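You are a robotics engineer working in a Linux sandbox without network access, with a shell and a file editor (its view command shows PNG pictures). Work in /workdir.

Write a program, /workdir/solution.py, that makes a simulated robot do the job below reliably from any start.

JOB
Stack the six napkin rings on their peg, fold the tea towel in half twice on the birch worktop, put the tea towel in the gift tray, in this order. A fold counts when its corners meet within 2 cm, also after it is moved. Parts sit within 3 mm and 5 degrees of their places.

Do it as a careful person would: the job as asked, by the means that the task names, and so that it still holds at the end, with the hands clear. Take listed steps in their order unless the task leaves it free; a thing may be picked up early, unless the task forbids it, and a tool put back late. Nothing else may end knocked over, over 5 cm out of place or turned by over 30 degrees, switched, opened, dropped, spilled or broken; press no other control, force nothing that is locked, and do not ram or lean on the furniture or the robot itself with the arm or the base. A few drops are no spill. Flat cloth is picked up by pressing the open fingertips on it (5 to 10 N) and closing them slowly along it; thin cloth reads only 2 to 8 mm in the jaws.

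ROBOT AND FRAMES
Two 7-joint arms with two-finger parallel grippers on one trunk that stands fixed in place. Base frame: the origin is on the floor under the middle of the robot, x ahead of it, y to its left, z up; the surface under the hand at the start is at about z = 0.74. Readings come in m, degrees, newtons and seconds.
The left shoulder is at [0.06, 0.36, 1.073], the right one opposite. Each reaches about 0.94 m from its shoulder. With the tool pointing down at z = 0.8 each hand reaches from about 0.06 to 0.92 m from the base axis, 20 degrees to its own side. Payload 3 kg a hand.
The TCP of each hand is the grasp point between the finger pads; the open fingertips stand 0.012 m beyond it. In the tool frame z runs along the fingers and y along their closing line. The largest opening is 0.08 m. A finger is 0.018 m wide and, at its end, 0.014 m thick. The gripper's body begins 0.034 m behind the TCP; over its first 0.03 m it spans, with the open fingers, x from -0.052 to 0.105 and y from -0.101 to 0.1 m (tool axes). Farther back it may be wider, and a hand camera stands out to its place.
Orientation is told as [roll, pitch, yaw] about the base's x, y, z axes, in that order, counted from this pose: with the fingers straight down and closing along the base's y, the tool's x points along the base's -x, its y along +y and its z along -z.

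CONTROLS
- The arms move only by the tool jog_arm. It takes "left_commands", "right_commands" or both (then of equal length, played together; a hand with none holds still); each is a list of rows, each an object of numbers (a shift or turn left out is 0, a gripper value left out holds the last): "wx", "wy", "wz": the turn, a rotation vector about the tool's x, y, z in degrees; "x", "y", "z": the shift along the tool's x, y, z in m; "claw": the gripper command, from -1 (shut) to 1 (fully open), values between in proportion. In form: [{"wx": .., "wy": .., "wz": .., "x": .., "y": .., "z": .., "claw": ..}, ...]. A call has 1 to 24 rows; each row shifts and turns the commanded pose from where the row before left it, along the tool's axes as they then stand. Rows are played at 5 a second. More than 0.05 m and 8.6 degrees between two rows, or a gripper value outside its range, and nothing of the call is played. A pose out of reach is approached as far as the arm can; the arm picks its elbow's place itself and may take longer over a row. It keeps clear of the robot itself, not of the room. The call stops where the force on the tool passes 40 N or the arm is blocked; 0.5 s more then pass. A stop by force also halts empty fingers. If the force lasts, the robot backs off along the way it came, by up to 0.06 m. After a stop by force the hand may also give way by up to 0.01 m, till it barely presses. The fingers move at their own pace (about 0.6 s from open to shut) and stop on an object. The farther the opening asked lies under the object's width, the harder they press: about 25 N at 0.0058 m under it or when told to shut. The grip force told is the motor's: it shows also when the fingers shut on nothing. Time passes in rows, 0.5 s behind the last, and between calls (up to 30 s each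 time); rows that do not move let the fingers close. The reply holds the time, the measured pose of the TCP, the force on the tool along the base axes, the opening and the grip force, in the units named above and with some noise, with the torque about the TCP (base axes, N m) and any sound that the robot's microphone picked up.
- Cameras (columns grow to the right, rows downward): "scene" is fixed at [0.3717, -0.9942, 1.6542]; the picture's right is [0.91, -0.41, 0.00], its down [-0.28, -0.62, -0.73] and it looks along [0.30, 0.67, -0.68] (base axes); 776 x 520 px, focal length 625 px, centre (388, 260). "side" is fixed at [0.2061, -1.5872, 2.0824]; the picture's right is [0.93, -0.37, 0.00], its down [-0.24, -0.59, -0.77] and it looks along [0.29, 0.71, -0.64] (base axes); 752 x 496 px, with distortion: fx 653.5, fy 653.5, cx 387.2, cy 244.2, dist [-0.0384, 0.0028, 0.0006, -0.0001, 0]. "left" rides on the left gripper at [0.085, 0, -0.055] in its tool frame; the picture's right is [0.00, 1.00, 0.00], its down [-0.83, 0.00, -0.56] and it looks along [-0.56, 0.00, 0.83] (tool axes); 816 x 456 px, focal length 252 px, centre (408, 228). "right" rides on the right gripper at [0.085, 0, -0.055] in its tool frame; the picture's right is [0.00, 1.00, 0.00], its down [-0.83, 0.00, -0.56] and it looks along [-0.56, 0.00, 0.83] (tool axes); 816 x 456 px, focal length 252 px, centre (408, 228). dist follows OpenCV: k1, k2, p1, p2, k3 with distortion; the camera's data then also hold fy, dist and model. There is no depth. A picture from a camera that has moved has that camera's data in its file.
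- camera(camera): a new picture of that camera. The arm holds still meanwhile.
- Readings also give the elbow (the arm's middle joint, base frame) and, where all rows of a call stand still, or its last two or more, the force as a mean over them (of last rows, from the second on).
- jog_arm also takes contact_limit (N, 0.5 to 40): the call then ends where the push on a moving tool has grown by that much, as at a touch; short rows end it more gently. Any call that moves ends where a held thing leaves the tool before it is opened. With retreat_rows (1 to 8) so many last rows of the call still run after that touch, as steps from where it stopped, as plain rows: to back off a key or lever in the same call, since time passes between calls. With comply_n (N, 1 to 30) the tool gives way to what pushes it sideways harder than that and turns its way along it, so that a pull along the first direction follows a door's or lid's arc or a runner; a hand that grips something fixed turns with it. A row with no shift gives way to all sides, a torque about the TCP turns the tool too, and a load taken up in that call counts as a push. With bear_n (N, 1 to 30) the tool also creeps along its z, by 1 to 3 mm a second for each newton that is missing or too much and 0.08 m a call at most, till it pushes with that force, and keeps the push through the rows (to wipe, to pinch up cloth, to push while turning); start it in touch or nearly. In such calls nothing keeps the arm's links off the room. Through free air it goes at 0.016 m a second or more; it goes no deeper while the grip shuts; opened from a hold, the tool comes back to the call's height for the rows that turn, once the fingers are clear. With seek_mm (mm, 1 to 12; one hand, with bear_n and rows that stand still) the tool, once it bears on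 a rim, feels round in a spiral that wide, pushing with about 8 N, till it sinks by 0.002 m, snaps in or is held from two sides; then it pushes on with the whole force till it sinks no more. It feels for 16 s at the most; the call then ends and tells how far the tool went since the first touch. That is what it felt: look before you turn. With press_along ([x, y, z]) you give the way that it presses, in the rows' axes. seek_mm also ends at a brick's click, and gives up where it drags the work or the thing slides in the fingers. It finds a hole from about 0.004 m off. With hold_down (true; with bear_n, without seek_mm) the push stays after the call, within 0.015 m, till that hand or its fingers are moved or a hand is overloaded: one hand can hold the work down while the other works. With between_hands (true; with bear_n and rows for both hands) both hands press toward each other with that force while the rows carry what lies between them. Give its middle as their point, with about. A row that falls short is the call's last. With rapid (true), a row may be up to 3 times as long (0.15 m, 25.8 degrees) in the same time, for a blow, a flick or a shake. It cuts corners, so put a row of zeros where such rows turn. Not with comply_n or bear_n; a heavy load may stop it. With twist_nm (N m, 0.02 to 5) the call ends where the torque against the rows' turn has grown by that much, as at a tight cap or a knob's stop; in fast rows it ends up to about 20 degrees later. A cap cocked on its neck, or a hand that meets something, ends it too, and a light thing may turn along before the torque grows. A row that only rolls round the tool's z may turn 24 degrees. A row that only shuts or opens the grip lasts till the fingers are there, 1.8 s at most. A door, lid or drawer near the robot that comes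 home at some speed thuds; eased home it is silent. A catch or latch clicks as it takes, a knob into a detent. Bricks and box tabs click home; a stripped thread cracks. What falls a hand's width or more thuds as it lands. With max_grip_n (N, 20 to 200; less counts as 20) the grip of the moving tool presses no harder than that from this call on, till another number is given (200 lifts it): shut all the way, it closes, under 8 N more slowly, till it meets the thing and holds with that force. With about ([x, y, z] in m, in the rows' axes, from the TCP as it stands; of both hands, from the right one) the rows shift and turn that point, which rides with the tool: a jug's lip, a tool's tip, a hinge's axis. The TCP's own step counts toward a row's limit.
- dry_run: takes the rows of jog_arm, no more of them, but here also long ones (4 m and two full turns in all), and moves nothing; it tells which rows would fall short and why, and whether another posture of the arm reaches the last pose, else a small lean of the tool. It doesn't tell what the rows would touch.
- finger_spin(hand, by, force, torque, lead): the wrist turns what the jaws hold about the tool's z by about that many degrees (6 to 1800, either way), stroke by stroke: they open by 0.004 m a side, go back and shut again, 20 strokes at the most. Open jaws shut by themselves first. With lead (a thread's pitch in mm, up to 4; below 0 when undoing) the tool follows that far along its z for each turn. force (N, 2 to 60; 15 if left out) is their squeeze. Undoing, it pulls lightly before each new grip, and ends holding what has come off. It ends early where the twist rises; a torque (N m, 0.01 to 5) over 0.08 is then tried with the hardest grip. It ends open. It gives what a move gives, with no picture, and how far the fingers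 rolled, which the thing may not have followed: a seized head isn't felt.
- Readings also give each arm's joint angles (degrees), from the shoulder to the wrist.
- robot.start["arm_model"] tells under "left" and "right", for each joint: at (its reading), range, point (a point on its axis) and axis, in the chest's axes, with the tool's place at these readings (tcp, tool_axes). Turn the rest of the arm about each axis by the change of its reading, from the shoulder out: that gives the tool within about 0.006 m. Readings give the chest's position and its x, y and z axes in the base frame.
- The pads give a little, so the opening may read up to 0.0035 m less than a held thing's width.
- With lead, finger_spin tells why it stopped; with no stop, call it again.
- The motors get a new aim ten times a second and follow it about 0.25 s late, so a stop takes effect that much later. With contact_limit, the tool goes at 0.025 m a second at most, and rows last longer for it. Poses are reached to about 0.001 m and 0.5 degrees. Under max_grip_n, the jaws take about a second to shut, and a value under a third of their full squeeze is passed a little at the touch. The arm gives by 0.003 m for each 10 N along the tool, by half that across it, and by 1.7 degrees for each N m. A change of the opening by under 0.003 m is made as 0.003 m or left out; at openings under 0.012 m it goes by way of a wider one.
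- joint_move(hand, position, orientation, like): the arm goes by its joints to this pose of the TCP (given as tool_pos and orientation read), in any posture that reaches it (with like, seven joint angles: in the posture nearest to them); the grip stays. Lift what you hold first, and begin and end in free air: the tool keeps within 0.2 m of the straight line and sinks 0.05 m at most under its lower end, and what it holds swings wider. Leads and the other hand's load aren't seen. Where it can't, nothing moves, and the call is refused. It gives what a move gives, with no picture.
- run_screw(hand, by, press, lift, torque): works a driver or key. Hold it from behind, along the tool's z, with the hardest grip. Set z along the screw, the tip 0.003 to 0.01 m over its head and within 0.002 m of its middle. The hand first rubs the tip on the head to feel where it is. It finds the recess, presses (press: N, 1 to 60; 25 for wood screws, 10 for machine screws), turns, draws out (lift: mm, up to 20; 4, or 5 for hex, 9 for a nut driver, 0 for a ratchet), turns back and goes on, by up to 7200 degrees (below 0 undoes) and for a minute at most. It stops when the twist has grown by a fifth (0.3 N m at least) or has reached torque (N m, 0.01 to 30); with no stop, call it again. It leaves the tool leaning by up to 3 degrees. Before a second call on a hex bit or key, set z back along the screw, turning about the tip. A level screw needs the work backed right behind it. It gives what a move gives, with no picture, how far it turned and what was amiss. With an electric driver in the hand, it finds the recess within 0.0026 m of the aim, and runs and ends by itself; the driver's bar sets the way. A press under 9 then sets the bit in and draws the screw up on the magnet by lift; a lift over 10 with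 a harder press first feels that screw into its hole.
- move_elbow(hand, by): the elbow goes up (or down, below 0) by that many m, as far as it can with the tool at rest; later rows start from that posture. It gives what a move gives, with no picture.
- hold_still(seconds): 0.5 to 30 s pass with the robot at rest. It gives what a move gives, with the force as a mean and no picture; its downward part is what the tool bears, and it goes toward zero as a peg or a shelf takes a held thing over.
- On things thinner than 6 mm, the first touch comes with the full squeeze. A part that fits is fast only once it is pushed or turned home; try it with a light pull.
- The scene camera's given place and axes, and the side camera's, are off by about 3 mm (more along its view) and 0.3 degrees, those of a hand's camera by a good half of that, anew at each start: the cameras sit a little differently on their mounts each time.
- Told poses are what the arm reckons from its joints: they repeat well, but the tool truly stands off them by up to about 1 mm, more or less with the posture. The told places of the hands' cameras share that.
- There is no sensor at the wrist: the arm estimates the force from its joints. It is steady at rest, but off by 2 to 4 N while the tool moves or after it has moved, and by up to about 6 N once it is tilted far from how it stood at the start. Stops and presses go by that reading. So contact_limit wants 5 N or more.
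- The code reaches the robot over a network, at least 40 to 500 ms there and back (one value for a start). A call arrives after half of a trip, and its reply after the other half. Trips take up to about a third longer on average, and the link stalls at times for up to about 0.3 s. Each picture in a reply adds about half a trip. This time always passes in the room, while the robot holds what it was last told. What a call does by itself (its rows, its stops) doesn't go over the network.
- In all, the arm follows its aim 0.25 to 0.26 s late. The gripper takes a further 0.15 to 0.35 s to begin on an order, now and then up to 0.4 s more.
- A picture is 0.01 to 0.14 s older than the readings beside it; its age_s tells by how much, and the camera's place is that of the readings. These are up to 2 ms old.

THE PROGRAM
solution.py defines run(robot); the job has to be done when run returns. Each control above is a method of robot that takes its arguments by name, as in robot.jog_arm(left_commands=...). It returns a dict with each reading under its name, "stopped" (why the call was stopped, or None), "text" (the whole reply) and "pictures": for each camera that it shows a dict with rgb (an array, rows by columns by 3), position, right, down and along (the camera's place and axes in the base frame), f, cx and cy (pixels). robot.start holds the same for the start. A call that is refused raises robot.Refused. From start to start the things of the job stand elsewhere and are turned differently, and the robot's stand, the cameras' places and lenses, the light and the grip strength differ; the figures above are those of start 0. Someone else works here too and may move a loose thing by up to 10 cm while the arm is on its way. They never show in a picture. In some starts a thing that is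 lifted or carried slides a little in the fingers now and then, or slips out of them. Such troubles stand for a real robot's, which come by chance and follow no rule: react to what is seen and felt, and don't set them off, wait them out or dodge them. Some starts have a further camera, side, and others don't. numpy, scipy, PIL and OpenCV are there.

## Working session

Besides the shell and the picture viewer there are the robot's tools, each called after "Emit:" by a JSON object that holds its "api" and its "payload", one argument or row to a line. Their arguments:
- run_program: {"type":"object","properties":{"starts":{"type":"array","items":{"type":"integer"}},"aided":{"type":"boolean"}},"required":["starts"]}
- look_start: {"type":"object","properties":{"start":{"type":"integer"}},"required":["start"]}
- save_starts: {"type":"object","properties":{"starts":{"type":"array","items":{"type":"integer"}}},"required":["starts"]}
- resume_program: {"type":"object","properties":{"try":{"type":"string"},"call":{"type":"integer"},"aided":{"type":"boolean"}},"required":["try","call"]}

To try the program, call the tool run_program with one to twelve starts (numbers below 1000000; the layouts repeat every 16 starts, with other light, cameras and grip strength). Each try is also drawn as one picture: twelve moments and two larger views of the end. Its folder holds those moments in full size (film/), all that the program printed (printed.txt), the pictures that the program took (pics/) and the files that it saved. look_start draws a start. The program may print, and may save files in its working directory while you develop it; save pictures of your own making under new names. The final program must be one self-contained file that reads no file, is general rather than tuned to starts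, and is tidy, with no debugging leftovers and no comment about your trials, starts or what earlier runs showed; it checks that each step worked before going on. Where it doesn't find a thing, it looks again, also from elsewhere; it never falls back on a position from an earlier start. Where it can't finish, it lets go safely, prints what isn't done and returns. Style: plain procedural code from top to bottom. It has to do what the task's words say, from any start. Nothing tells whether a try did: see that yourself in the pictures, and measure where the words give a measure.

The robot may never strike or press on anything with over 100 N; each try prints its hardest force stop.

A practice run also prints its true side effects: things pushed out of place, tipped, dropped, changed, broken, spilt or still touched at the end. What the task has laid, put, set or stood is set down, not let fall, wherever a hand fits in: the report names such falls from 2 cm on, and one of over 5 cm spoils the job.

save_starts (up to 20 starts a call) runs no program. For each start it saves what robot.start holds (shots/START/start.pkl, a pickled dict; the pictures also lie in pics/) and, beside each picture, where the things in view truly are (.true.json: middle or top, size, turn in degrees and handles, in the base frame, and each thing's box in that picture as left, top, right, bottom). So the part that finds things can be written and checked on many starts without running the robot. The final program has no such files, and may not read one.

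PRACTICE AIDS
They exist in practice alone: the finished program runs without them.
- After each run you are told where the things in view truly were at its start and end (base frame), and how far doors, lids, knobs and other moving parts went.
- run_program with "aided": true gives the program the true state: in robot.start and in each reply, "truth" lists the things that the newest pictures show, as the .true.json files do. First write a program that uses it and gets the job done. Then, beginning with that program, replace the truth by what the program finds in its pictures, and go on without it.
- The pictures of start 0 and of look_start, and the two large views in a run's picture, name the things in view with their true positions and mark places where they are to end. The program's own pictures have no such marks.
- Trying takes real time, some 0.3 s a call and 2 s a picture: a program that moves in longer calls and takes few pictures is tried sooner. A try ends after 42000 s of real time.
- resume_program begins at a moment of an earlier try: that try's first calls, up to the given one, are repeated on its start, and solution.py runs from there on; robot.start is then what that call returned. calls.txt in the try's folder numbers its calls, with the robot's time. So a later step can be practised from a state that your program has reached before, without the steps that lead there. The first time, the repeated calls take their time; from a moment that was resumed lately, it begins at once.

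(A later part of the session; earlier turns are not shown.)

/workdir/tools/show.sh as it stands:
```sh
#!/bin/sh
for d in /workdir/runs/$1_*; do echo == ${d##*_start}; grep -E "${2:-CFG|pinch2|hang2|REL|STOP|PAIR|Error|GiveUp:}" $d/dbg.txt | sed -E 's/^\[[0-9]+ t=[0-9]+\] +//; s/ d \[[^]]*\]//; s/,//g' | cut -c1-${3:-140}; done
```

```bash
cd /workdir; tools/show.sh 025 "CFG|REL|grip|PAIR" 150; grep -E "packet|tray|REL|grip|see |PAIR|pinch" runs/026_start812/dbg.txt | cut -c1-260
```

```text
== 586
CFG A 0 (0 0.002 0.04 1)
PAIR fold1 c0-c3 [2.0 1.0] c1-c2 [2.0 -1.0] c3 [705.0 134.0] top 17
REL free long [-7 -3 4 7] side [10 -6 -8 3] max 21 at [548 129] top 24 w [34.7 34.7]
REL slid long [-8 -4 4 7] side [9 -5 -8 4] max 21 at [648 -9] top 25 w [80.1 39.8]
REL gripped long [-7 -5 4 8] side [10 -5 -8 3] max 21 at [648 -10] top 25 w [80.1 0.0]
REL in long [-7 -5 4 8] side [10 -5 -8 3] max 21 at [648 -10] top 25 w [80.1 0.0]
REL end long [-7 -5 4 8] side [10 -5 -8 3] max 21 at [648 -10] top 25 w [80.1 80.1]
== 590
CFG B 0 (0 0.002 0.04 1)
PAIR fold1 c0-c3 [3.0 0.0] c1-c2 [3.0 1.0] c3 [705.0 132.0] top 15
REL free long [-13 8 17 -12] side [10 -19 -9 19] max 43 at [537 106] top 47 w [79.8 35.4]
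REL slid long [-16 11 20 -14] side [13 -20 -9 16] max 43 at [642 -133] top 47 w [79.8 40.3]
REL gripped long [-14 7 20 -12] side [13 -19 -10 16] max 41 at [642 -135] top 50 w [79.8 2.3]
REL in long [-13 2 21 -10] side [14 -21 -7 15] max 40 at [658 -407] top 50 w [79.8 2.3]
REL end long [-13 2 21 -10] side [14 -21 -8 15] max 41 at [659 -409] top 48 w [79.8 79.8]
== 602
CFG C 0 (0 0.002 0.04 1)
PAIR across [-168 -174 -173 -174] along [62 69 -381 -327] z [1 1 1 1] w [35.2 34.7]
REL free long [48 10 -14 -43] side [46 3 -90 41] max 149 at [530 131] top 37 w [79.6 34.7]
== 606
CFG A 1 (0 0.005 0.045 1)
PAIR fold1 c0-c3 [3.0 4.0] c1-c2 [3.0 3.0] c3 [704.0 132.0] top 14
REL free long [-4 -4 4 5] side [-1 7 3 -9] max 18 at [544 133] top 19 w [34.7 35.3]
REL slid long [-4 -5 4 5] side [-1 6 3 -8] max 18 at [648 -127] top 35 w [80.0 45.0]
REL gripped long [-4 -5 4 5] side [-1 6 3 -8] max 18 at [648 -130] top 39 w [80.0 5.6]
REL in long [0 -7 1 6] side [1 0 4 -5] max 14 at [679 -404] top 30 w [80.0 2.8]
REL end long [0 -7 2 5] side [0 0 4 -5] max 14 at [680 -406] top 28 w [80.0 80.0]
== 618
CFG B 1 (0 0.005 0.045 1)
PAIR fold1 c0-c3 [1.0 1.0] c1-c2 [3.0 -2.0] c3 [706.0 132.0] top 16
REL free long [-2 -8 15 -3] side [-57 18 10 28] max 85 at [548 110] top 40 w [80.0 34.9]
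REL slid long [-4 -8 14 -3] side [-57 19 10 28] max 85 at [621 -24] top 39 w [80.0 44.9]
REL gripped long [-4 -8 14 -3] side [-57 19 10 28] max 85 at [621 -24] top 39 w [80.0 0.0]
REL in long [-4 -8 14 -3] side [-57 19 10 28] max 85 at [621 -24] top 39 w [80.0 0.0]
REL end long [-4 -8 14 -3] side [-57 19 10 28] max 85 at [621 -24] top 39 w [80.0 79.8]
== 622
CFG C 1 (0 0.005 0.045 1)
PAIR across [-173 -171 -188 -159] along [74 73 -374 -385] z [1 3 1 1] w [35.2 34.5]
== 634
CFG A 2 (0 0.0 0.035 1)
PAIR fold1 c0-c3 [1.0 1.0] c1-c2 [3.0 -2.0] c3 [704.0 130.0] top 17
REL free long [-5 -4 4 5] side [5 0 -2 -2] max 12 at [545 117] top 26 w [35.4 35.4]
REL slid long [-5 -4 4 6] side [5 0 -2 -2] max 13 at [648 -7] top 25 w [79.9 35.0]
REL gripped long [-5 -4 4 5] side [4 -1 -2 -2] max 11 at [647 -10] top 25 w [79.9 0.0]
REL in long [-5 -4 4 5] side [4 -1 -2 -2] max 11 at [647 -10] top 25 w [79.9 0.0]
REL end long [-5 -4 4 5] side [4 -1 -2 -2] max 11 at [647 -10] top 25 w [79.9 79.9]
== 638
CFG B 2 (0 0.0 0.035 1)
PAIR fold1 c0-c3 [3.0 5.0] c1-c2 [3.0 4.0] c3 [705.0 130.0] top 14
REL free long [-11 -7 5 14] side [-43 32 27 -17] max 75 at [550 109] top 33 w [79.9 35.3]
REL slid long [-15 -4 7 11] side [-42 32 28 -17] max 75 at [622 -132] top 29 w [79.9 34.6]
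REL gripped long [-15 -4 7 11] side [-42 32 27 -17] max 75 at [623 -137] top 29 w [79.9 0.0]
REL in long [-15 -3 7 11] side [-42 32 28 -17] max 75 at [623 -136] top 29 w [79.9 0.0]
REL end long [-15 -3 7 11] side [-42 32 28 -17] max 75 at [623 -136] top 29 w [79.9 79.9]
== 650
CFG C 2 (0 0.0 0.035 1)
PAIR across [-165 -173 -158 -121] along [75 76 -382 -354] z [1 1 1 2] w [35.2 35.2]
REL free long [18 6 -17 -7] side [-7 -10 -1 17] max 36 at [488 124] top 30 w [79.5 35.2]
== 654
CFG A 3 (0 0.008 0.04 1)
PAIR fold1 c0-c3 [3.0 4.0] c1-c2 [3.0 4.0] c3 [702.0 134.0] top 14
REL free long [-5 -6 5 8] side [4 3 -3 -5] max 16 at [552 135] top 26 w [34.9 35.5]
REL slid long [-5 -6 4 7] side [5 3 -3 -5] max 16 at [655 -125] top 28 w [79.8 39.8]
REL gripped long [-4 -8 4 8] side [5 2 -3 -5] max 17 at [654 -126] top 39 w [79.8 4.2]
REL in long [0 -10 3 6] side [6 3 -4 -4] max 17 at [674 -397] top 42 w [79.8 4.1]
REL end long [0 -9 3 6] side [5 2 -4 -3] max 17 at [674 -397] top 35 w [79.8 80.0]
== 666
CFG B 3 (0 0.008 0.04 1)
PAIR fold1 c0-c3 [2.0 1.0] c1-c2 [2.0 -1.0] c3 [705.0 133.0] top 17
REL free long [-26 15 13 -1] side [43 -58 9 5] max 110 at [554 112] top 48 w [80.0 34.8]
REL slid long [-17 1 16 0] side [53 -65 13 0] max 119 at [602 -11] top 38 w [80.0 39.8]
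REL gripped long [-15 1 16 -1] side [52 -67 14 1] max 121 at [604 -12] top 43 w [80.0 2.0]
REL in long [10 -38 18 10] side [48 -68 -14 35] max 125 at [552 -238] top 46 w [80.0 2.0]
REL end long [9 -36 18 10] side [48 -67 -15 34] max 124 at [552 -238] top 45 w [80.0 79.8]
== 670
CFG C 3 (0 0.008 0.04 1)
PAIR across [-174 -165 -173 -154] along [47 72 -377 -387] z [1 8 5 1] w [35.5 35.5]
[11 t=16] tray [516, -338] -8.0 [([0.518, -0.337, 0.744], -98.0)]
[14 t=21] see [336, 460] [690, 201] yaw -14.4 miss 1 [[469, 20], [796, -64], [909, 381], [579, 447]] true [[912, 383, 741], [585, 464, 750], [469, 22, 741], [795, -63, 741]] top 0.752 d [337, 337, 461, 457, 571, 567]
[34 t=55] see [336, 460] [660, 80] yaw -14.5 miss 2 [[438, -99], [766, -185], [881, 261], [555, 343]] true [[882, 264, 741], [555, 347, 741], [438, -97, 741], [764, -182, 741]] top 0.743 d [337, 337, 461, 459, 572, 569]
[169 t=260] tray [516, -338] -8.0 [([0.518, -0.337, 0.744], -98.0)]
[172 t=264] see [336, 460] [660, 80] yaw -14.5 miss 3 [[438, -99], [767, -184], [881, 261], [555, 342]] true [[882, 264, 741], [555, 347, 741], [438, -97, 741], [764, -182, 741]] top 0.743 d [337, 337, 461, 459, 572, 569]
[184 t=285] see [336, 460] [536, 81] yaw 0.0 miss 2 [[366, -148], [705, -148], [704, 311], [368, 310]] true [[705, 315, 741], [368, 314, 741], [365, -145, 741], [702, -147, 741]] top 0.743 d [337, 337, 462, 459, 572, 569]
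[192 t=300] pinch1 across [-215, -216, 207, 208] along [33, -304, -308, 29] z [1, 1, 1, 1] w [2.2, 2.1]
[200 t=323] PAIR c0-c3 [2, -4] c1-c2 [3, -6]
[204 t=328] see [336, 230] [537, 15] yaw -0.9 miss 3 [[360, -95], [701, -100], [709, 125], [369, 132]] true [[708, 125, 743], [372, 129, 743], [369, 135, 741], [706, 129, 741]] top 0.754 d [336, 337, 5, 7, 339, 334]
[212 t=350] pinch2 across [136, -125, -130, 138] along [26, 27, 32, 27] z [3, 3, 1, 1] w [6.9, 10.9]
[219 t=368] REL free long [-7, -5, 5, 6] side [4, -1, -2, 0] max 14 top 21
[223 t=373] see [168, 230] [628, 13] yaw 0.0 miss 4 [[542, -102], [712, -93], [716, 131], [543, 126]] true [[557, 132, 741], [555, 127, 746], [545, 126, 744], [544, 128, 742]] top 0.761 d [7, 3, 14, 10, 14, 12]
[226 t=379] tray [516, -338] -8.0 [([0.518, -0.337, 0.744], -98.0)]
[236 t=400] packet [559, -63] yaw -97.6 miss 5 near [554, -66] -98
[238 t=403] tray [516, -338] -8.0 [([0.518, -0.337, 0.744], -98.0)]
[244 t=422] grip True 8.1
[250 t=435] tray [512, -378] 88.0 [([0.518, -0.337, 0.744], -98.0)]
[252 t=437] packet [550, -320] yaw -5.0 miss 32 near [512, -378] -2
[262 t=451] tray [516, -342] -8.0 [([0.518, -0.337, 0.744], -98.0)]
[264 t=453] packet [495, -377] yaw -96.3 miss 5 near [516, -342] -98
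[264 t=453] REL end long [4, -20, 5, 11] side [7, -7, -1, 1] max 32 top 33
```

```bash
cd /workdir; for r in 022 023 024; do tools/show.sh $r "CFG|pinch2|hang2|REL free|PAIR fold1" 125; done
```

```text
== 298
CFG (0 0.04 0.143 0 1) (10 0.025 0.027 0) (0.058 0.06 0)
pinch2 across [117 -133 -141 142] along [34 28 19 16] z [4 1 1 1] w [3.7 3.6]
hang2 across [9 -24 -21 6] along [32 13 1 1] z [44 21 9 6] w [3.7 3.4]
REL free long [-37 8 16 13] side [26 3 -10 -19] z [1 2 2 1] top 27 w [29.8 30.4]
== 302
CFG (0 0.04 0.143 1 1) (10 0.025 0.027 0.002) (0.052 0.07 1)
pinch2 across [126 -132 -137 141] along [28 27 19 12] z [3 1 1 1] w [5.0 7.4]
hang2 across [3 -19 -20 -17] along [21 11 0 -7] z [33 20 10 9] w [4.8 7.1]
REL free long [-22 1 10 11] side [15 5 -6 -13] z [1 3 2 1] top 27 w [29.8 30.5]
== 314
CFG (0 0.04 0.143 2 1) (10 0.018 0.04 0) (0.028 0.045 1)
pinch2 across [130 -128 -137 128] along [20 22 12 -17] z [1 1 1 1] w [8.0 7.6]
hang2 across [-3 -4 -4 -15] along [9 18 7 -24] z [22 34 20 20] w [7.6 7.2]
REL free long [-5 -4 8 1] side [6 21 7 -34] z [1 1 1 3] top 21 w [29.6 30.0]
== 318
CFG (0 0.04 0.138 0 1) (10 0.035 0.018 0) (0.058 0.06 0)
pinch2 across [138 -136 -141 139] along [33 33 25 23] z [3 1 1 1] w [11.5 7.3]
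hang2 across [5 -3 -7 -2] along [31 24 15 21] z [23 19 7 21] w [11.2 5.9]
REL free long [-32 28 12 -8] side [10 5 -3 -11] z [1 2 2 1] top 83 w [29.7 30.4]
== 330
CFG (0 0.044 0.143 1 1) (10 0.025 0.027 0) (0.052 0.07 1)
pinch2 across [134 -139 -144 121] along [26 24 17 7] z [4 1 1 1] w [9.0 7.1]
hang2 across [5 -19 -17 -10] along [18 11 -2 -8] z [25 21 9 35] w [7.7 6.2]
REL free long [-9 9 15 -15] side [9 8 -5 -12] z [1 5 1 4] top 27 w [30.1 30.1]
== 334
CFG (-0.003 0.04 0.143 0 1) (10 0.025 0.027 0.002) (0.028 0.045 1)
pinch2 across [125 -129 -135 128] along [31 29 22 23] z [3 1 1 1] w [4.6 4.0]
hang2 across [-4 -23 -19 -8] along [30 27 20 11] z [36 34 22 23] w [4.6 4.0]
REL free long [-12 0 8 4] side [8 7 -1 -14] z [1 2 1 1] top 27 w [29.7 29.9]
== 346
CFG (0 0.036 0.143 1 1) (10 0.018 0.04 0) (0.058 0.06 0)
pinch2 across [135 -128 -133 137] along [18 22 15 11] z [3 1 1 1] w [4.2 8.5]
hang2 across [6 -14 -13 -8] along [11 26 19 3] z [24 36 24 20] w [4.2 8.3]
REL free long [-9 -2 6 5] side [-4 11 4 -11] z [1 3 1 1] top 21 w [30.1 29.5]
== 350
CFG (0.003 0.04 0.143 2 0) (10 0.035 0.018 0) (0.052 0.07 1)
pinch2 across [125 -128 -134 122] along [37 35 -1 -25] z [2 1 1 1] w [6.1 4.0]
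hang2 across [8 -14 -12 -20] along [37 31 3 -14] z [40 35 24 36] w [5.0 3.6]
REL free long [-15 7 15 -6] side [27 25 -10 -42] z [1 1 1 4] top 25 w [29.9 29.5]
== 362
CFG (0 0.04 0.138 1 0) (10 0.025 0.027 0) (0.028 0.045 1)
pinch2 across [132 -131 -135 135] along [27 25 19 19] z [3 1 1 1] w [7.7 7.7]
hang2 across [14 -25 -25 -3] along [21 23 15 10] z [27 35 27 21] w [6.2 4.0]
REL free long [-5 -2 2 5] side [5 5 -3 -6] z [1 5 4 4] top 27 w [30.1 29.5]
== 366
CFG (0 0.044 0.143 2 0) (10 0.025 0.027 0.002) (0.058 0.06 0)
pinch2 across [129 -130 -139 129] along [29 27 -9 -6] z [1 1 1 1] w [5.1 6.9]
hang2 across [-4 3 -9 -8] along [18 5 -24 -24] z [25 20 8 21] w [3.9 6.6]
REL free long [-12 3 13 -4] side [23 16 -22 -17] z [1 1 1 2] top 29 w [30.0 30.3]
== 378
CFG (-0.003 0.04 0.143 1 0) (10 0.018 0.04 0) (0.052 0.07 1)
pinch2 across [138 -136 -143 137] along [16 16 8 10] z [3 1 1 1] w [10.8 7.4]
hang2 across [19 -6 3 7] along [15 16 8 6] z [26 21 11 22] w [4.3 7.2]
REL free long [-14 5 12 -3] side [3 5 -2 -7] z [1 3 1 2] top 23 w [29.7 30.2]
== 382
CFG (0 0.036 0.143 0 0) (10 0.035 0.018 0) (0.028 0.045 1)
pinch2 across [134 -130 -133 134] along [37 37 28 27] z [2 1 1 1] w [7.2 8.4]
hang2 across [12 -12 -5 -2] along [28 37 27 15] z [25 32 22 19] w [6.3 8.1]
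REL free long [-7 -2 3 5] side [1 11 2 -13] z [1 1 2 2] top 24 w [30.0 29.7]
== 394
CFG 0 {}
PAIR fold1 c0-c3 [16.0 21.0] c1-c2 [1.0 5.0] c3 [689.0 115.0] top 14
== 398
CFG 1 {}
PAIR fold1 c0-c3 [1.0 7.0] c1-c2 [2.0 5.0] c3 [707.0 126.0] top 14
pinch2 across [135 -129 -134 136] along [24 27 20 17] z [3 1 1 1] w [7.0 4.0]
hang2 across [0 -19 -20 -5] along [14 22 16 7] z [24 32 26 19] w [6.5 3.7]
REL free long [-6 -2 3 6] side [1 6 0 -7] max 15 at [552 118] top 27 w [34.5 34.8]
== 410
CFG 2 {'w': 0.068}
PAIR fold1 c0-c3 [15.0 21.0] c1-c2 [1.0 6.0] c3 [688.0 115.0] top 14
== 414
CFG 3 {'w': 0.068}
PAIR fold1 c0-c3 [1.0 5.0] c1-c2 [1.0 5.0] c3 [700.0 152.0] top 14
pinch2 across [139 -141 -144 139] along [28 27 21 22] z [3 1 1 1] w [12.5 9.0]
hang2 across [11 -13 -12 -3] along [28 23 18 21] z [25 19 5 18] w [12.5 7.4]
REL free long [-17 5 15 -3] side [5 3 -4 -5] max 33 at [539 151] top 21 w [35.5 35.5]
== 426
CFG 0 {'hr': 0.06}
PAIR fold1 c0-c3 [2.0 9.0] c1-c2 [1.0 6.0] c3 [706.0 126.0] top 14
== 430
CFG 1 {'hr': 0.06}
PAIR fold1 c0-c3 [0.0 8.0] c1-c2 [0.0 5.0] c3 [705.0 128.0] top 14
pinch2 across [132 -130 -134 135] along [26 28 23 18] z [3 1 1 1] w [7.4 7.0]
hang2 across [7 -8 -7 -4] along [18 31 26 9] z [26 35 26 20] w [6.6 6.7]
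REL free long [-6 -4 4 7] side [-4 11 6 -14] max 27 at [548 124] top 22 w [34.6 34.7]
== 442
CFG 2 {'hr': 0.01}
PAIR fold1 c0-c3 [0.0 9.0] c1-c2 [0.0 4.0] c3 [704.0 130.0] top 14
== 446
CFG 3 {'hr': 0.01}
PAIR fold1 c0-c3 [3.0 4.0] c1-c2 [2.0 7.0] c3 [700.0 153.0] top 14
pinch2 across [137 -129 -133 137] along [23 27 21 18] z [3 1 1 1] w [6.3 8.5]
hang2 across [4 -13 -10 -9] along [21 25 11 9] z [23 31 19 16] w [5.0 4.0]
REL free long [-10 -2 6 7] side [4 10 -5 -9] max 21 at [549 147] top 25 w [34.9 34.9]
== 458
CFG 0 {'hold': 0.024}
PAIR fold1 c0-c3 [1.0 8.0] c1-c2 [1.0 5.0] c3 [706.0 125.0] top 14
== 462
CFG 1 {'hold': 0.024}
PAIR fold1 c0-c3 [0.0 10.0] c1-c2 [1.0 7.0] c3 [707.0 125.0] top 15
pinch2 across [138 -139 -140 138] along [28 25 19 19] z [3 2 1 1] w [22.1 24.5]
hang2 across [141 -139 -140 140] along [19 24 18 11] z [3 2 1 1] w [23.8 23.5]
REL free long [-141 139 140 -140] side [1 6 0 -7] max 281 at [538 126] top 41 w [34.7 34.7]
== 474
CFG 2 {'w': 0.04 'off': -0.013 'force': 11}
PAIR fold1 c0-c3 [2.0 7.0] c1-c2 [1.0 6.0] c3 [708.0 128.0] top 14
== 478
CFG 3 {'w': 0.04 'off': -0.013 'force': 11}
PAIR fold1 c0-c3 [17.0 18.0] c1-c2 [4.0 7.0] c3 [690.0 142.0] top 13
pinch2 across [162 -137 -151 157] along [27 29 19 3] z [5 2 1 1] w [2.2 5.7]
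hang2 across [31 -19 -114 87] along [23 22 -96 -59] z [2 22 1 1] w [2.2 1.9]
REL free long [-3 -25 89 -62] side [67 71 -88 -51] max 196 at [520 82] top 35 w [35.2 34.9]
== 490
CFG 45 (0 0 0.02) (1 0.035 0.05 1)
PAIR fold1 c0-c3 [1.0 1.0] c1-c2 [1.0 -1.0] c3 [709.0 130.0] top 16
pinch2 across [132 -132 -136 134] along [21 19 18 18] z [3 3 1 1] w [8.3 8.1]
hang2 across [8 -6 -4 0] along [15 21 21 10] z [33 41 33 29] w [7.7 6.6]
REL free long [-5 -2 3 5] side [-3 6 5 -8] max 16 at [548 125] top 25 w [34.7 34.7]
== 494
CFG 0 (-0.004 -0.004 0.02) (1 0.04 0.06 0)
PAIR fold1 c0-c3 [1.0 7.0] c1-c2 [1.0 5.0] c3 [705.0 129.0] top 14
pinch2 across [135 -128 -133 137] along [23 26 20 15] z [3 1 1 1] w [6.8 4.1]
hang2 across [2 -12 -9 -7] along [19 30 19 10] z [33 47 34 29] w [6.5 4.1]
REL free long [-5 -6 4 6] side [-2 11 1 -11] max 25 at [547 130] top 21 w [35.4 35.4]
== 506
CFG 0 (0.004 0.004 0.02) (0 0.012 0.045 1)
PAIR fold1 c0-c3 [0.0 7.0] c1-c2 [1.0 4.0] c3 [705.0 130.0] top 14
pinch2 across [124 -137 -141 125] along [26 21 14 19] z [3 1 1 1] w [6.7 5.9]
hang2 across [5 -12 -9 -4] along [28 19 11 17] z [51 30 19 45] w [6.1 5.8]
REL free long [-21 11 19 -10] side [11 -1 -9 -2] max 45 at [546 128] top 21 w [35.3 34.7]
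== 510
CFG 45 (0 -0.005 0.05) (1 0.035 0.05 0)
PAIR fold1 c0-c3 [3.0 2.0] c1-c2 [4.0 4.0] c3 [706.0 130.0] top 14
pinch2 across [131 -131 -136 131] along [33 22 18 31] z [3 2 1 1] w [6.8 6.2]
hang2 across [5 -5 -4 -2] along [34 22 17 27] z [38 44 32 30] w [3.7 3.2]
REL free long [-9 -1 7 3] side [9 -4 -8 3] max 24 at [550 134] top 30 w [34.7 35.2]
== 522
CFG 0 (0 0.005 0.05) (1 0.045 0.07 1)
PAIR fold1 c0-c3 [1.0 7.0] c1-c2 [1.0 5.0] c3 [705.0 128.0] top 14
pinch2 across [138 -136 -141 150] along [25 29 23 16] z [3 1 1 1] w [5.3 7.0]
hang2 across [16 -8 -7 -1] along [29 21 11 13] z [37 31 19 15] w [3.8 2.9]
REL free long [-21 1 10 9] side [11 3 -7 -6] max 36 at [538 128] top 27 w [34.8 35.0]
== 526
CFG 0 (-0.004 -0.004 0.05) (0 0.022 0.06 1)
PAIR fold1 c0-c3 [1.0 41.0] c1-c2 [1.0 40.0] c3 [706.0 113.0] top 15
pinch2 across [134 -129 -137 136] along [31 25 -19 -9] z [1 1 1 1] w [7.2 4.6]
hang2 across [-2 -12 0 -1] along [28 20 -19 -12] z [35 43 32 29] w [6.8 4.2]
REL free long [-8 -4 6 6] side [26 16 -25 -19] max 53 at [546 134] top 33 w [35.0 35.3]
== 538
CFG 45 (0.004 0.004 0.05) (1 0.035 0.05 1)
PAIR fold1 c0-c3 [1.0 0.0] c1-c2 [2.0 -2.0] c3 [706.0 131.0] top 14
pinch2 across [128 -137 -144 131] along [27 23 23 26] z [3 3 1 1] w [5.3 4.2]
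hang2 across [23 -5 -3 13] along [24 20 20 19] z [43 31 21 35] w [4.6 3.8]
REL free long [-17 5 14 -3] side [3 3 2 -7] max 31 at [541 127] top 22 w [35.0 35.0]
== 542
CFG 0 (0 0 0.02) (1 0.04 0.06 0)
PAIR fold1 c0-c3 [1.0 8.0] c1-c2 [1.0 6.0] c3 [707.0 127.0] top 14
pinch2 across [122 -138 -144 125] along [28 19 11 19] z [3 1 1 1] w [4.1 7.2]
hang2 across [11 -12 0 -1] along [28 19 7 17] z [49 32 18 43] w [4.1 7.0]
REL free long [-22 11 20 -10] side [12 -1 -11 1] max 49 at [550 129] top 27 w [35.0 35.0]
== 554
CFG 0 (0 -0.005 0.05) (0 0.012 0.045 1)
PAIR fold1 c0-c3 [0.0 8.0] c1-c2 [0.0 6.0] c3 [704.0 128.0] top 14
pinch2 across [136 -131 -132 135] along [30 23 19 23] z [3 2 1 1] w [6.0 7.5]
hang2 across [16 -11 -9 1] along [32 21 21 22] z [38 44 34 31] w [3.9 7.2]
REL free long [-11 1 8 2] side [10 -4 -4 -3] max 24 at [553 141] top 23 w [35.1 35.1]
== 558
CFG 45 (0.004 0.004 0.02) (1 0.035 0.05 0)
PAIR fold1 c0-c3 [1.0 1.0] c1-c2 [3.0 2.0] c3 [706.0 129.0] top 14
pinch2 across [125 -136 -140 127] along [26 22 18 24] z [3 2 1 1] w [7.4 7.0]
hang2 across [2 -12 -11 -6] along [28 16 12 21] z [49 30 18 43] w [6.9 5.2]
REL free long [-21 10 19 -9] side [8 -2 -8 1] max 43 at [546 125] top 22 w [34.8 35.4]
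== 570
CFG 0 (-0.004 -0.004 0.02) (1 0.045 0.07 1)
PAIR fold1 c0-c3 [1.0 8.0] c1-c2 [0.0 6.0] c3 [704.0 128.0] top 14
pinch2 across [134 -128 -133 136] along [28 27 19 19] z [3 1 1 1] w [7.2 5.5]
hang2 across [7 -7 -5 -1] along [28 26 17 16] z [34 45 32 28] w [7.0 3.4]
REL free long [-6 -5 6 7] side [6 5 -4 -6] max 18 at [548 132] top 21 w [35.0 35.3]
== 574
CFG 0 (0 0.005 0.05) (0 0.022 0.06 1)
PAIR fold1 c0-c3 [1.0 7.0] c1-c2 [1.0 6.0] c3 [706.0 127.0] top 14
pinch2 across [131 -132 -134 132] along [25 31 26 18] z [3 3 1 1] w [11.0 3.3]
hang2 across [5 -3 -4 0] along [17 18 9 8] z [37 31 26 33] w [8.6 3.1]
REL free long [-11 8 7 -3] side [3 4 1 -9] max 19 at [546 126] top 34 w [34.5 35.2]
```

```bash
cd /workdir; for i in 3 5 6 7 9 12; do echo "--- e$i"; cat exp/e$i.py | cut -c1-200; done
```

```text
--- e3
def run(robot):
    note(robot.start)
    C=order(towel()); print(C)
    m=C.mean(0)[:2]; u=(C[2]+C[3]-C[0]-C[1])[:2]; yaw=np.degrees(np.arctan2(u[1],u[0]))-90
    g=m+rz(yaw)@[0,-0.17]
    go(robot,'right',[g[0],g[1],0.9],ori(0,0,yaw+90)); go(robot,'right',[g[0],g[1],0.76]); 
    jog(robot,'right',[{}]*4,bear_n=5); show('bear','right')
    z=pose('right')[0][2]
    tgt=np.array([0.57,0.10]); g1=tgt+[0,-0.17]
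    go(robot,'right',[g[0],g[1]-0.03,z],step=0.008,bear_n=5); show('drag','right'); tw(robot,'drag')
    go(robot,'right',[g1[0],g1[1],z],ori(0,0,90),step=0.008,ang=1,bear_n=5); show('drag','right'); tw(robot,'drag')
    go(robot,'right',[g1[0],g1[1],0.9]); C=order(tw(robot,'up'))
    u=(C[2]+C[3]-C[0]-C[1])[:2]; yaw=np.degrees(np.arctan2(u[1],u[0]))-90; Q=rz(yaw)
    w=0.04
    gl=C[2][:2]+Q@[-0.012,-0.025]; gr=C[1][:2]+Q@[-0.012,0.025]
    Rl=ori(0,0,yaw+90);Rr=ori(0,0,yaw+90)
    go(robot,'left',[*gl,0.95],Rl,claw=cl(w)); go(robot,'right',[*gr,0.9],Rr,claw=cl(w))
    go2(robot,[*gl,0.76],Rl,[*gr,0.76],Rr)
    both(robot,[{}]*5,bear_n=7); show('bear','left'); show('bear','right'); snap(robot,'right')
    both(robot,[dict(claw=float(c)) for c in np.linspace(cl(w),-1,11)[1:]]+[{}]*2,bear_n=7); show('p','left'); show('p','right')
    snap(robot,'right'); C=order(tw(robot,'pinched'))
    tl=C[3][:2]+Q@[0.01,-0.025]; tr=C[0][:2]+Q@[0.01,0.025]
    def arc(a,b,t): 
        return [*(a+(b-a)*(1-np.cos(t))/2), 0.757+0.008*t/np.pi+0.12*np.sin(t)]
    T=np.linspace(0,np.pi,33)[1:]
    path2(robot,[(arc(gl,tl,t),None) for t in T[:16]],[(arc(gr,tr,t),None) for t in T[:16]]); show('mid','left'); show('mid','right'); tw(robot,'mid'); snap(robot,'right')
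    path2(robot,[(arc(gl,tl,t),None) for t in T[16:]],[(arc(gr,tr,t),None) for t in T[16:]]); tw(robot,'end'); snap(robot,'right')
    both(robot,[dict(claw=float(c)) for c in np.linspace(-1,cl(0.04),6)[1:]]+[{}]*2); snap(robot,'right')
    go2(robot,[*tl,0.95],None,[*tr,0.95],None); tw(robot,'released'); snap(robot,'right')
--- e5
def run(robot):
    note(robot.start)
    C=order(tw(robot,'s')); m,yaw,Q=frame(C)
    w=0.04
    gl=C[2][:2]+Q@[-0.028,-0.025]; gr=C[1][:2]+Q@[-0.014,0.025]
    Rl=ori(0,0,yaw+90);Rr=ori(0,0,yaw+90)
    go(robot,'left',[*gl,0.95],Rl,claw=cl(w)); go(robot,'right',[*gr,0.9],Rr,claw=cl(w))
    go2(robot,[*gl,0.757],Rl,[*gr,0.757],Rr)
    both(robot,[{}]*6,bear_n=7); show('bear','left'); show('bear','right'); snap(robot,'left'); snap(robot,'right')
    both(robot,[dict(claw=float(c)) for c in np.linspace(cl(w),-1,11)[1:]]+[{}]*2,bear_n=7); show('p','left'); show('p','right')
    snap(robot,'left'); snap(robot,'right'); C=order(tw(robot,'pinched'))
    tl=C[3][:2]+Q@[0.015,-0.025]; tr=C[0][:2]+Q@[0.015,0.025]
    def arc(a,b,t): 
        return [*(a+(b-a)*(1-np.cos(t))/2), 0.757+0.008*t/np.pi+0.12*np.sin(t)]
    T=np.linspace(0,np.pi,33)[1:]
    path2(robot,[(arc(gl,tl,t),None) for t in T[:16]],[(arc(gr,tr,t),None) for t in T[:16]]); show('mid','left'); show('mid','right'); tw(robot,'mid')
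    path2(robot,[(arc(gl,tl,t),None) for t in T[16:]],[(arc(gr,tr,t),None) for t in T[16:]]); tw(robot,'end'); snap(robot,'left'); snap(robot,'right')
    both(robot,[dict(claw=float(c)) for c in np.linspace(-1,cl(0.04),6)[1:]]+[{}]*2); snap(robot,'left'); snap(robot,'right')
    go2(robot,[*tl,0.9],None,[*tr,0.9],None); tw(robot,'released'); snap(robot,'left'); snap(robot,'right')
--- e6
def line(P,step):
    out=[]
    for a,b in zip(P[:-1],P[1:]):
        a=np.array(a,float);b=np.array(b,float);n=max(1,int(np.ceil(np.linalg.norm(b-a)/step)))
        out+=[a+(b-a)*(k+1)/n for k in range(n)]
    return out
def run(robot):
    note(robot.start)
    C=order(tw(robot,'s')); m,yaw,Q=frame(C)
    w=0.04
    gl=(C[2]+C[3])[:2]/2+Q@[0,-0.03]; gr=(C[0]+C[1])[:2]/2+Q@[0,0.03]
    Rl=ori(0,0,yaw+90);Rr=ori(0,0,yaw+90)
    go(robot,'left',[*gl,0.95],Rl,claw=cl(w)); go(robot,'right',[*gr,0.9],Rr,claw=cl(w))
    go2(robot,[*gl,0.757],Rl,[*gr,0.757],Rr)
    both(robot,[{}]*6,bear_n=7); show('bear','left'); show('bear','right')
    both(robot,[dict(claw=float(c)) for c in np.linspace(cl(w),-1,11)[1:]]+[{}]*2,bear_n=7); show('p','left'); show('p','right')
    snap(robot,'right'); tw(robot,'pinched')
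    def mv(P,step):
        p=line(P,step)
        path2(robot,[([*(gl+Q@[a,0]),z],None) for a,z in p],[([*(gr+Q@[a,0]),z],None) for a,z in p])
    mv([(0,0.754),(0,0.93),(0.13,0.93)],0.015); tw(robot,'hang'); snap(robot,'right')
    mv([(0.13,0.93),(0.08,0.90),(-0.12,0.765)],0.01); tw(robot,'laid'); snap(robot,'right')
    both(robot,[dict(claw=float(c)) for c in np.linspace(-1,cl(0.02),4)[1:]]+[{}]*2); snap(robot,'right')
    mv([(-0.12,0.765),(-0.15,0.765),(-0.15,0.9)],0.02)
    tw(robot,'released'); snap(robot,'left'); snap(robot,'right')
--- e7
def run(robot):
    note(robot.start)
    C=tw(robot,'s')
    g=C.mean(0)[:2]+[-0.082,0]
    go(robot,'left',[0.45,0.42,1.05],ori(0,0,0))
    pinch(robot,'right',g,ori(0,0,0),w=0.05); snap(robot,'right'); tw(robot,'pinched')
    def mv(P,step):
        p=line(P,step)
        path2(robot,None,[([*(g+[0,a]),z],None) for a,z in p])
    go(robot,'left',[0.25,0.36,1.0],ori(-40,-20,0))
    mv([(0,0.754),(0,0.99),(0.13,0.99)],0.015); show('hang','right'); tw(robot,'hang'); snap(robot,'right'); snap(robot,'left')
    mv([(0.13,0.99),(0.08,0.96),(-0.18,0.77)],0.01); tw(robot,'laid'); snap(robot,'right')
    jog(robot,'right',[dict(claw=float(c)) for c in np.linspace(-1,cl(0.02),4)[1:]]+[{}]*2)
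    mv([(-0.18,0.77),(-0.21,0.77),(-0.21,0.9),(-0.1,0.9)],0.02)
    tw(robot,'released'); snap(robot,'right')
--- e9
def run(robot):
    note(robot.start)
    C=tw(robot,'s'); c=C.mean(0)
    m=np.array([c[0],c[1]-0.113]); half=0.088; a=0
    pinch2(robot,m,half,a,-90,90,w=0.045); snap(robot,'left'); snap(robot,'right'); tw(robot,'pinched')
    x,y=m
    carry(robot,[(x,y,0.754,a),(x,y,0.935,a)],half,-90,90,step=0.02); tw(robot,'hang')
    carry(robot,[(x,y,0.935,a),(0.50,0.12,0.935,80)],half,-90,90,step=0.015); tw(robot,'hang'); show('l','left');show('l','right'); print(S['r']['text'])
    carry(robot,[(0.50,0.12,0.935,80),(0.507,0.08,0.905,80),(0.535,-0.11,0.77,80)],half,-90,90); show('l','left');show('l','right')
    tw(robot,'laid')
    both(robot,[dict(claw=cl(0.02)),{}])
    carry(robot,[(0.535,-0.11,0.77,80),(0.54,-0.14,0.77,80),(0.54,-0.1,0.9,80)],half,-90,90,step=0.02)
    C=tw(robot,'released')
    go(robot,'left',[0.4,0.25,0.95],ori(0,0,0)); go(robot,'right',[0.58,-0.06,0.92],ori(0,0,0))
    tw(robot,'r'); snap(robot,'left'); snap(robot,'right')
--- e12
def run(robot):
    note(robot.start)
    tw(robot,'s')
    go(robot,'left',[0.4,0.3,1.0],ori(0,0,-45))
    A=-60; d=rz(A)@[1,0]; g=np.array([0.572,-0.091])-0.026*d; w=0.06; h='right'
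    go(robot,h,[*g,0.85],ori(0,0,A+90),claw=cl(w)); go(robot,h,[*g,0.762]); snap(robot,h)
    jog(robot,h,[{}]*6,bear_n=7); show('bear',h)
    jog(robot,h,[dict(claw=float(cl(c))) for c in np.arange(w-0.006,0.015,-0.006)]+[dict(claw=-1),{}],bear_n=7); show('p',h); snap(robot,h); tw(robot,'pinched')
    B=-96; dt=rz(B)@[1,0]; T=np.array([0.5,-0.344])
    def mv(P,step):
        p=line([[q[0],q[1],q[2],q[3]/300] for q in P],step)
        path2(robot,None,[(q[:3],ori(0,0,q[3]*300+90)) for q in p])
    P=[(*g,0.756,A),(*g,0.83,A),(*(T-0.12*dt),0.83,B),(*(T-0.03*dt),0.83,B),(*(T+0.075*dt),0.775,B)]
    mv(P[:2],0.01); tw(robot,'lift'); snap(robot,h)
    mv(P[1:3],0.01); tw(robot,'wall'); snap(robot,h)
    mv(P[2:],0.01); tw(robot,'in'); snap(robot,h)
    jog(robot,h,[dict(claw=cl(0.03)),{}]); 
    go(robot,h,[*(T+0.085*dt),0.785],step=0.005); go(robot,h,[*(T+0.085*dt),0.86],step=0.02); go(robot,h,[*(T+[0.06,0]),0.92]); tw(robot,'done'); snap(robot,h)
```

```bash
cd /workdir; for d in runs/00[3-9]_* runs/01[0-3]_*; do echo "== $d"; grep -iE "corner|towel|\[\[" $d/printed.txt | cut -c1-190 | tail -5; done
```

```text
== runs/003_start10
[[ 0.82   0.418  0.741]
TOWEL pinched [{'name': 'tea towel', 'centre': [0.664, 0.16, 0.741], 'corners': [[0.49, 0.379, 0.753], [0.525, -0.076, 0.741], [0.838, -0.057, 0.741], [0.818, 0.403, 0.741]], 'top_z': 0.755,
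TOWEL dragged [{'name': 'tea towel', 'centre': [0.609, 0.077, 0.742], 'corners': [[0.414, -0.116, 0.741], [0.72, -0.175, 0.741], [0.822, 0.274, 0.741], [0.491, 0.337, 0.741]], 'top_z': 0.765
TOWEL released [{'name': 'tea towel', 'centre': [0.609, 0.076, 0.741], 'corners': [[0.41, -0.116, 0.741], [0.726, -0.177, 0.741], [0.822, 0.274, 0.741], [0.491, 0.337, 0.741]], 'top_z': 0.75
== runs/004_start10
TOWEL up [[0.814, 0.286, 0.741], [0.485, 0.345, 0.741], [0.403, -0.109, 0.741], [0.737, -0.14, 0.741]] top 0.761 open 1.0 d [334, 335, 433, 461, 570, 547] {}
TOWEL pinched [[0.814, 0.286, 0.741], [0.485, 0.345, 0.741], [0.405, -0.109, 0.741], [0.738, -0.138, 0.741]] top 0.76 open 1.0 d [334, 334, 431, 461, 569, 545] {}
TOWEL mid [[0.814, 0.286, 0.741], [0.485, 0.345, 0.741], [0.405, -0.109, 0.741], [0.74, -0.139, 0.741]] top 0.759 open 1.0 d [334, 336, 431, 461, 569, 547] {}
TOWEL end [[0.814, 0.286, 0.741], [0.485, 0.345, 0.741], [0.405, -0.109, 0.741], [0.74, -0.139, 0.741]] top 0.759 open 1.0 d [334, 336, 431, 461, 569, 547] {}
TOWEL released [[0.814, 0.286, 0.741], [0.485, 0.345, 0.741], [0.405, -0.109, 0.741], [0.74, -0.139, 0.741]] top 0.759 open 1.0 d [334, 336, 431, 461, 569, 547] {}
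== runs/005_start10
TOWEL up [[0.825, 0.33, 0.741], [0.489, 0.308, 0.741], [0.517, -0.151, 0.741], [0.85, -0.123, 0.754]] top 0.754 open 1.0 d [337, 334, 454, 460, 571, 562] {}
TOWEL ready [[0.71, 0.322, 0.741], [0.373, 0.318, 0.741], [0.376, -0.141, 0.741], [0.713, -0.139, 0.741]] top 0.743 open 1.0 d [337, 337, 461, 459, 571, 570] {}
== runs/006_start10
TOWEL s [[0.71, 0.322, 0.741], [0.373, 0.318, 0.741], [0.376, -0.141, 0.741], [0.713, -0.139, 0.741]] top 0.743 open 1.0 d [337, 337, 461, 459, 571, 570] {}
TOWEL pinched [[0.697, 0.321, 0.741], [0.393, 0.318, 0.741], [0.396, -0.143, 0.741], [0.7, -0.133, 0.742]] top 0.755 open 0.97 d [304, 304, 454, 461, 553, 546] {}
TOWEL mid [[0.554, 0.317, 0.854], [0.392, 0.318, 0.741], [0.397, -0.143, 0.741], [0.555, -0.137, 0.866]] top 0.878 open 0.57 d [198, 202, 454, 461, 499, 499] {}
TOWEL end [[0.421, 0.314, 0.744], [0.393, 0.318, 0.741], [0.397, -0.143, 0.741], [0.411, -0.138, 0.753]] top 0.767 open 0.46 d [28, 19, 452, 461, 458, 457] {}
TOWEL released [[0.415, 0.314, 0.747], [0.392, 0.318, 0.741], [0.397, -0.143, 0.741], [0.425, -0.137, 0.745]] top 0.769 open 0.46 d [24, 29, 451, 461, 457, 456] {}
== runs/007_start10
TOWEL s [[0.71, 0.322, 0.741], [0.373, 0.318, 0.741], [0.376, -0.141, 0.741], [0.713, -0.139, 0.741]] top 0.743 open 1.0 d [337, 337, 461, 459, 571, 570] {}
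TOWEL pinched [[0.692, 0.323, 0.741], [0.392, 0.318, 0.741], [0.396, -0.143, 0.741], [0.695, -0.139, 0.741]] top 0.76 open 0.92 d [300, 299, 462, 461, 552, 548] {}
TOWEL hang [[0.668, 0.324, 0.764], [0.662, 0.319, 0.76], [0.659, -0.139, 0.763], [0.67, -0.134, 0.757]] top 0.929 open 0.07 d [9, 13, 458, 458, 463, 453] {}
TOWEL laid [[0.572, 0.322, 0.743], [0.569, 0.317, 0.741], [0.569, -0.144, 0.741], [0.58, -0.138, 0.743]] top 0.767 open 0.49 d [6, 13, 460, 461, 466, 455] {}
TOWEL released [[0.572, 0.322, 0.743], [0.569, 0.317, 0.741], [0.568, -0.144, 0.741], [0.58, -0.138, 0.743]] top 0.755 open 0.53 d [6, 14, 460, 461, 466, 455] {}
== runs/008_start10
TOWEL s [[0.572, 0.322, 0.743], [0.569, 0.317, 0.741], [0.568, -0.144, 0.741], [0.58, -0.138, 0.743]] top 0.755 open 0.53 d [6, 14, 460, 461, 466, 455] {}
TOWEL pinched [[0.573, 0.3, 0.743], [0.569, 0.3, 0.741], [0.567, -0.121, 0.741], [0.579, -0.115, 0.743]] top 0.779 open 0.47 d [4, 14, 415, 421, 421, 415] {}
TOWEL hang [[0.572, 0.19, 0.77], [0.552, 0.191, 0.752], [0.529, 0.201, 0.748], [0.538, 0.191, 0.755]] top 0.988 open 0.06 d [27, 15, 37, 25, 50, 14] {}
TOWEL laid [[0.592, 0.106, 0.742], [0.571, 0.12, 0.742], [0.535, 0.117, 0.745], [0.526, 0.069, 0.741]] top 0.78 open 0.26 d [25, 49, 76, 36, 58, 68] {}
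TOWEL released [[0.592, 0.106, 0.741], [0.571, 0.12, 0.742], [0.535, 0.117, 0.745], [0.526, 0.069, 0.741]] top 0.767 open 0.28 d [25, 49, 76, 36, 58, 68] {}
== runs/009_start10
TOWEL s [[0.71, 0.322, 0.741], [0.373, 0.318, 0.741], [0.376, -0.141, 0.741], [0.713, -0.139, 0.741]] top 0.743 open 1.0 d [337, 337, 461, 459, 571, 570] {}
TOWEL pinched [[0.714, 0.301, 0.741], [0.377, 0.302, 0.741], [0.375, -0.122, 0.741], [0.713, -0.121, 0.741]] top 0.754 open 0.94 d [337, 338, 422, 424, 542, 540] {}
TOWEL hang [[0.716, 0.212, 0.76], [0.38, 0.211, 0.757], [0.377, 0.208, 0.76], [0.709, 0.189, 0.764]] top 0.987 open 0.06 d [336, 333, 24, 5, 339, 330] {}
TOWEL released [[0.713, 0.122, 0.743], [0.376, 0.122, 0.741], [0.373, 0.114, 0.741], [0.71, 0.114, 0.741]] top 0.755 open 0.51 d [337, 337, 9, 9, 340, 334] {}
TOWEL r [[0.713, 0.122, 0.743], [0.376, 0.122, 0.741], [0.373, 0.114, 0.741], [0.71, 0.114, 0.741]] top 0.755 open 0.51 d [337, 337, 9, 9, 340, 334] {}
== runs/010_start10
TOWEL hang [[0.383, 0.147, 0.771], [0.388, 0.119, 0.767], [0.535, -0.026, 0.741], [0.636, 0.087, 0.741]] top 0.935 open 0.17 d [29, 152, 262, 208, 232, 251] {}
chest axes: [[1.0, 0.0001, 0.0001], [-0.0001, 1.0, 0.0], [-0.0001, 0.0, 1.0]]
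TOWEL laid [[0.433, 0.056, 0.743], [0.445, 0.048, 0.741], [0.539, -0.065, 0.741], [0.67, 0.032, 0.741]] top 0.78 open 0.26 d [15, 163, 238, 147, 161, 226] {}
TOWEL released [[0.433, 0.053, 0.743], [0.446, 0.046, 0.741], [0.539, -0.066, 0.741], [0.67, 0.031, 0.741]] top 0.777 open 0.29 d [15, 163, 238, 146, 159, 225] {}
TOWEL r [[0.433, 0.054, 0.743], [0.446, 0.046, 0.741], [0.539, -0.066, 0.741], [0.67, 0.031, 0.741]] top 0.778 open 0.29 d [15, 163, 238, 146, 160, 225] {}
== runs/011_start10
TOWEL undone [[0.704, 0.126, 0.743], [0.375, 0.119, 0.741], [0.37, 0.11, 0.741], [0.706, 0.117, 0.741]] top 0.756 open 0.51 d [329, 336, 9, 10, 334, 331] {}
TOWEL pinched [[0.702, 0.129, 0.743], [0.379, 0.118, 0.741], [0.374, 0.11, 0.741], [0.701, 0.12, 0.741]] top 0.756 open 0.5 d [323, 327, 9, 9, 329, 322] {}
TOWEL undone [[0.693, 0.125, 0.743], [0.378, 0.112, 0.742], [0.365, 0.102, 0.741], [0.697, 0.113, 0.741]] top 0.768 open 0.49 d [315, 332, 13, 16, 329, 319] {}
TOWEL pinched [[0.668, 0.12, 0.742], [0.398, 0.118, 0.742], [0.387, 0.109, 0.741], [0.675, 0.111, 0.741]] top 0.768 open 0.44 d [270, 288, 11, 14, 281, 277] {}
TOWEL undone [[0.696, 0.12, 0.742], [0.398, 0.118, 0.742], [0.387, 0.109, 0.741], [0.697, 0.109, 0.741]] top 0.766 open 0.48 d [298, 310, 11, 14, 309, 299] {}
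== runs/012_start10
TOWEL hang [[0.546, 0.117, 0.766], [0.531, 0.124, 0.776], [0.532, 0.114, 0.765], [0.538, 0.105, 0.76]] top 0.933 open 0.06 d [19, 12, 16, 15, 14, 26] {}
TOWEL hang [[0.555, 0.175, 0.772], [0.551, 0.192, 0.781], [0.547, 0.185, 0.769], [0.541, 0.176, 0.764]] top 0.937 open 0.06 d [20, 12, 16, 14, 13, 25] {}
TOWEL laid [[0.595, 0.098, 0.741], [0.601, 0.109, 0.743], [0.589, 0.11, 0.742], [0.579, 0.104, 0.741]] top 0.79 open 0.23 d [13, 12, 17, 12, 13, 23] {}
TOWEL released [[0.595, 0.099, 0.741], [0.602, 0.111, 0.742], [0.589, 0.111, 0.742], [0.578, 0.105, 0.741]] top 0.761 open 0.28 d [14, 13, 18, 13, 13, 25] {}
TOWEL r [[0.595, 0.099, 0.741], [0.602, 0.111, 0.742], [0.589, 0.111, 0.742], [0.578, 0.105, 0.741]] top 0.761 open 0.28 d [14, 13, 18, 13, 13, 25] {}
== runs/013_start10
TOWEL pinched [[0.606, 0.081, 0.741], [0.616, 0.087, 0.744], [0.6, 0.093, 0.742], [0.589, 0.087, 0.742]] top 0.774 open 0.25 d [12, 13, 18, 17, 13, 27] {}
TOWEL lift [[0.622, 0.052, 0.741], [0.632, 0.055, 0.745], [0.617, 0.061, 0.743], [0.606, 0.056, 0.742]] top 0.843 open 0.2 d [11, 12, 17, 16, 10, 26] {}
TOWEL wall [[0.637, -0.171, 0.741], [0.647, -0.175, 0.745], [0.638, -0.161, 0.743], [0.626, -0.16, 0.742]] top 0.847 open 0.19 d [11, 12, 16, 17, 10, 26] {}
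TOWEL in [[0.62, -0.317, 0.745], [0.626, -0.321, 0.749], [0.616, -0.307, 0.748], [0.606, -0.31, 0.747]] top 0.792 open 0.23 d [8, 10, 16, 17, 11, 23] {}
TOWEL done [[0.62, -0.317, 0.745], [0.626, -0.32, 0.749], [0.617, -0.307, 0.748], [0.606, -0.31, 0.747]] top 0.775 open 0.25 d [8, 11, 16, 16, 11, 22] {}
```

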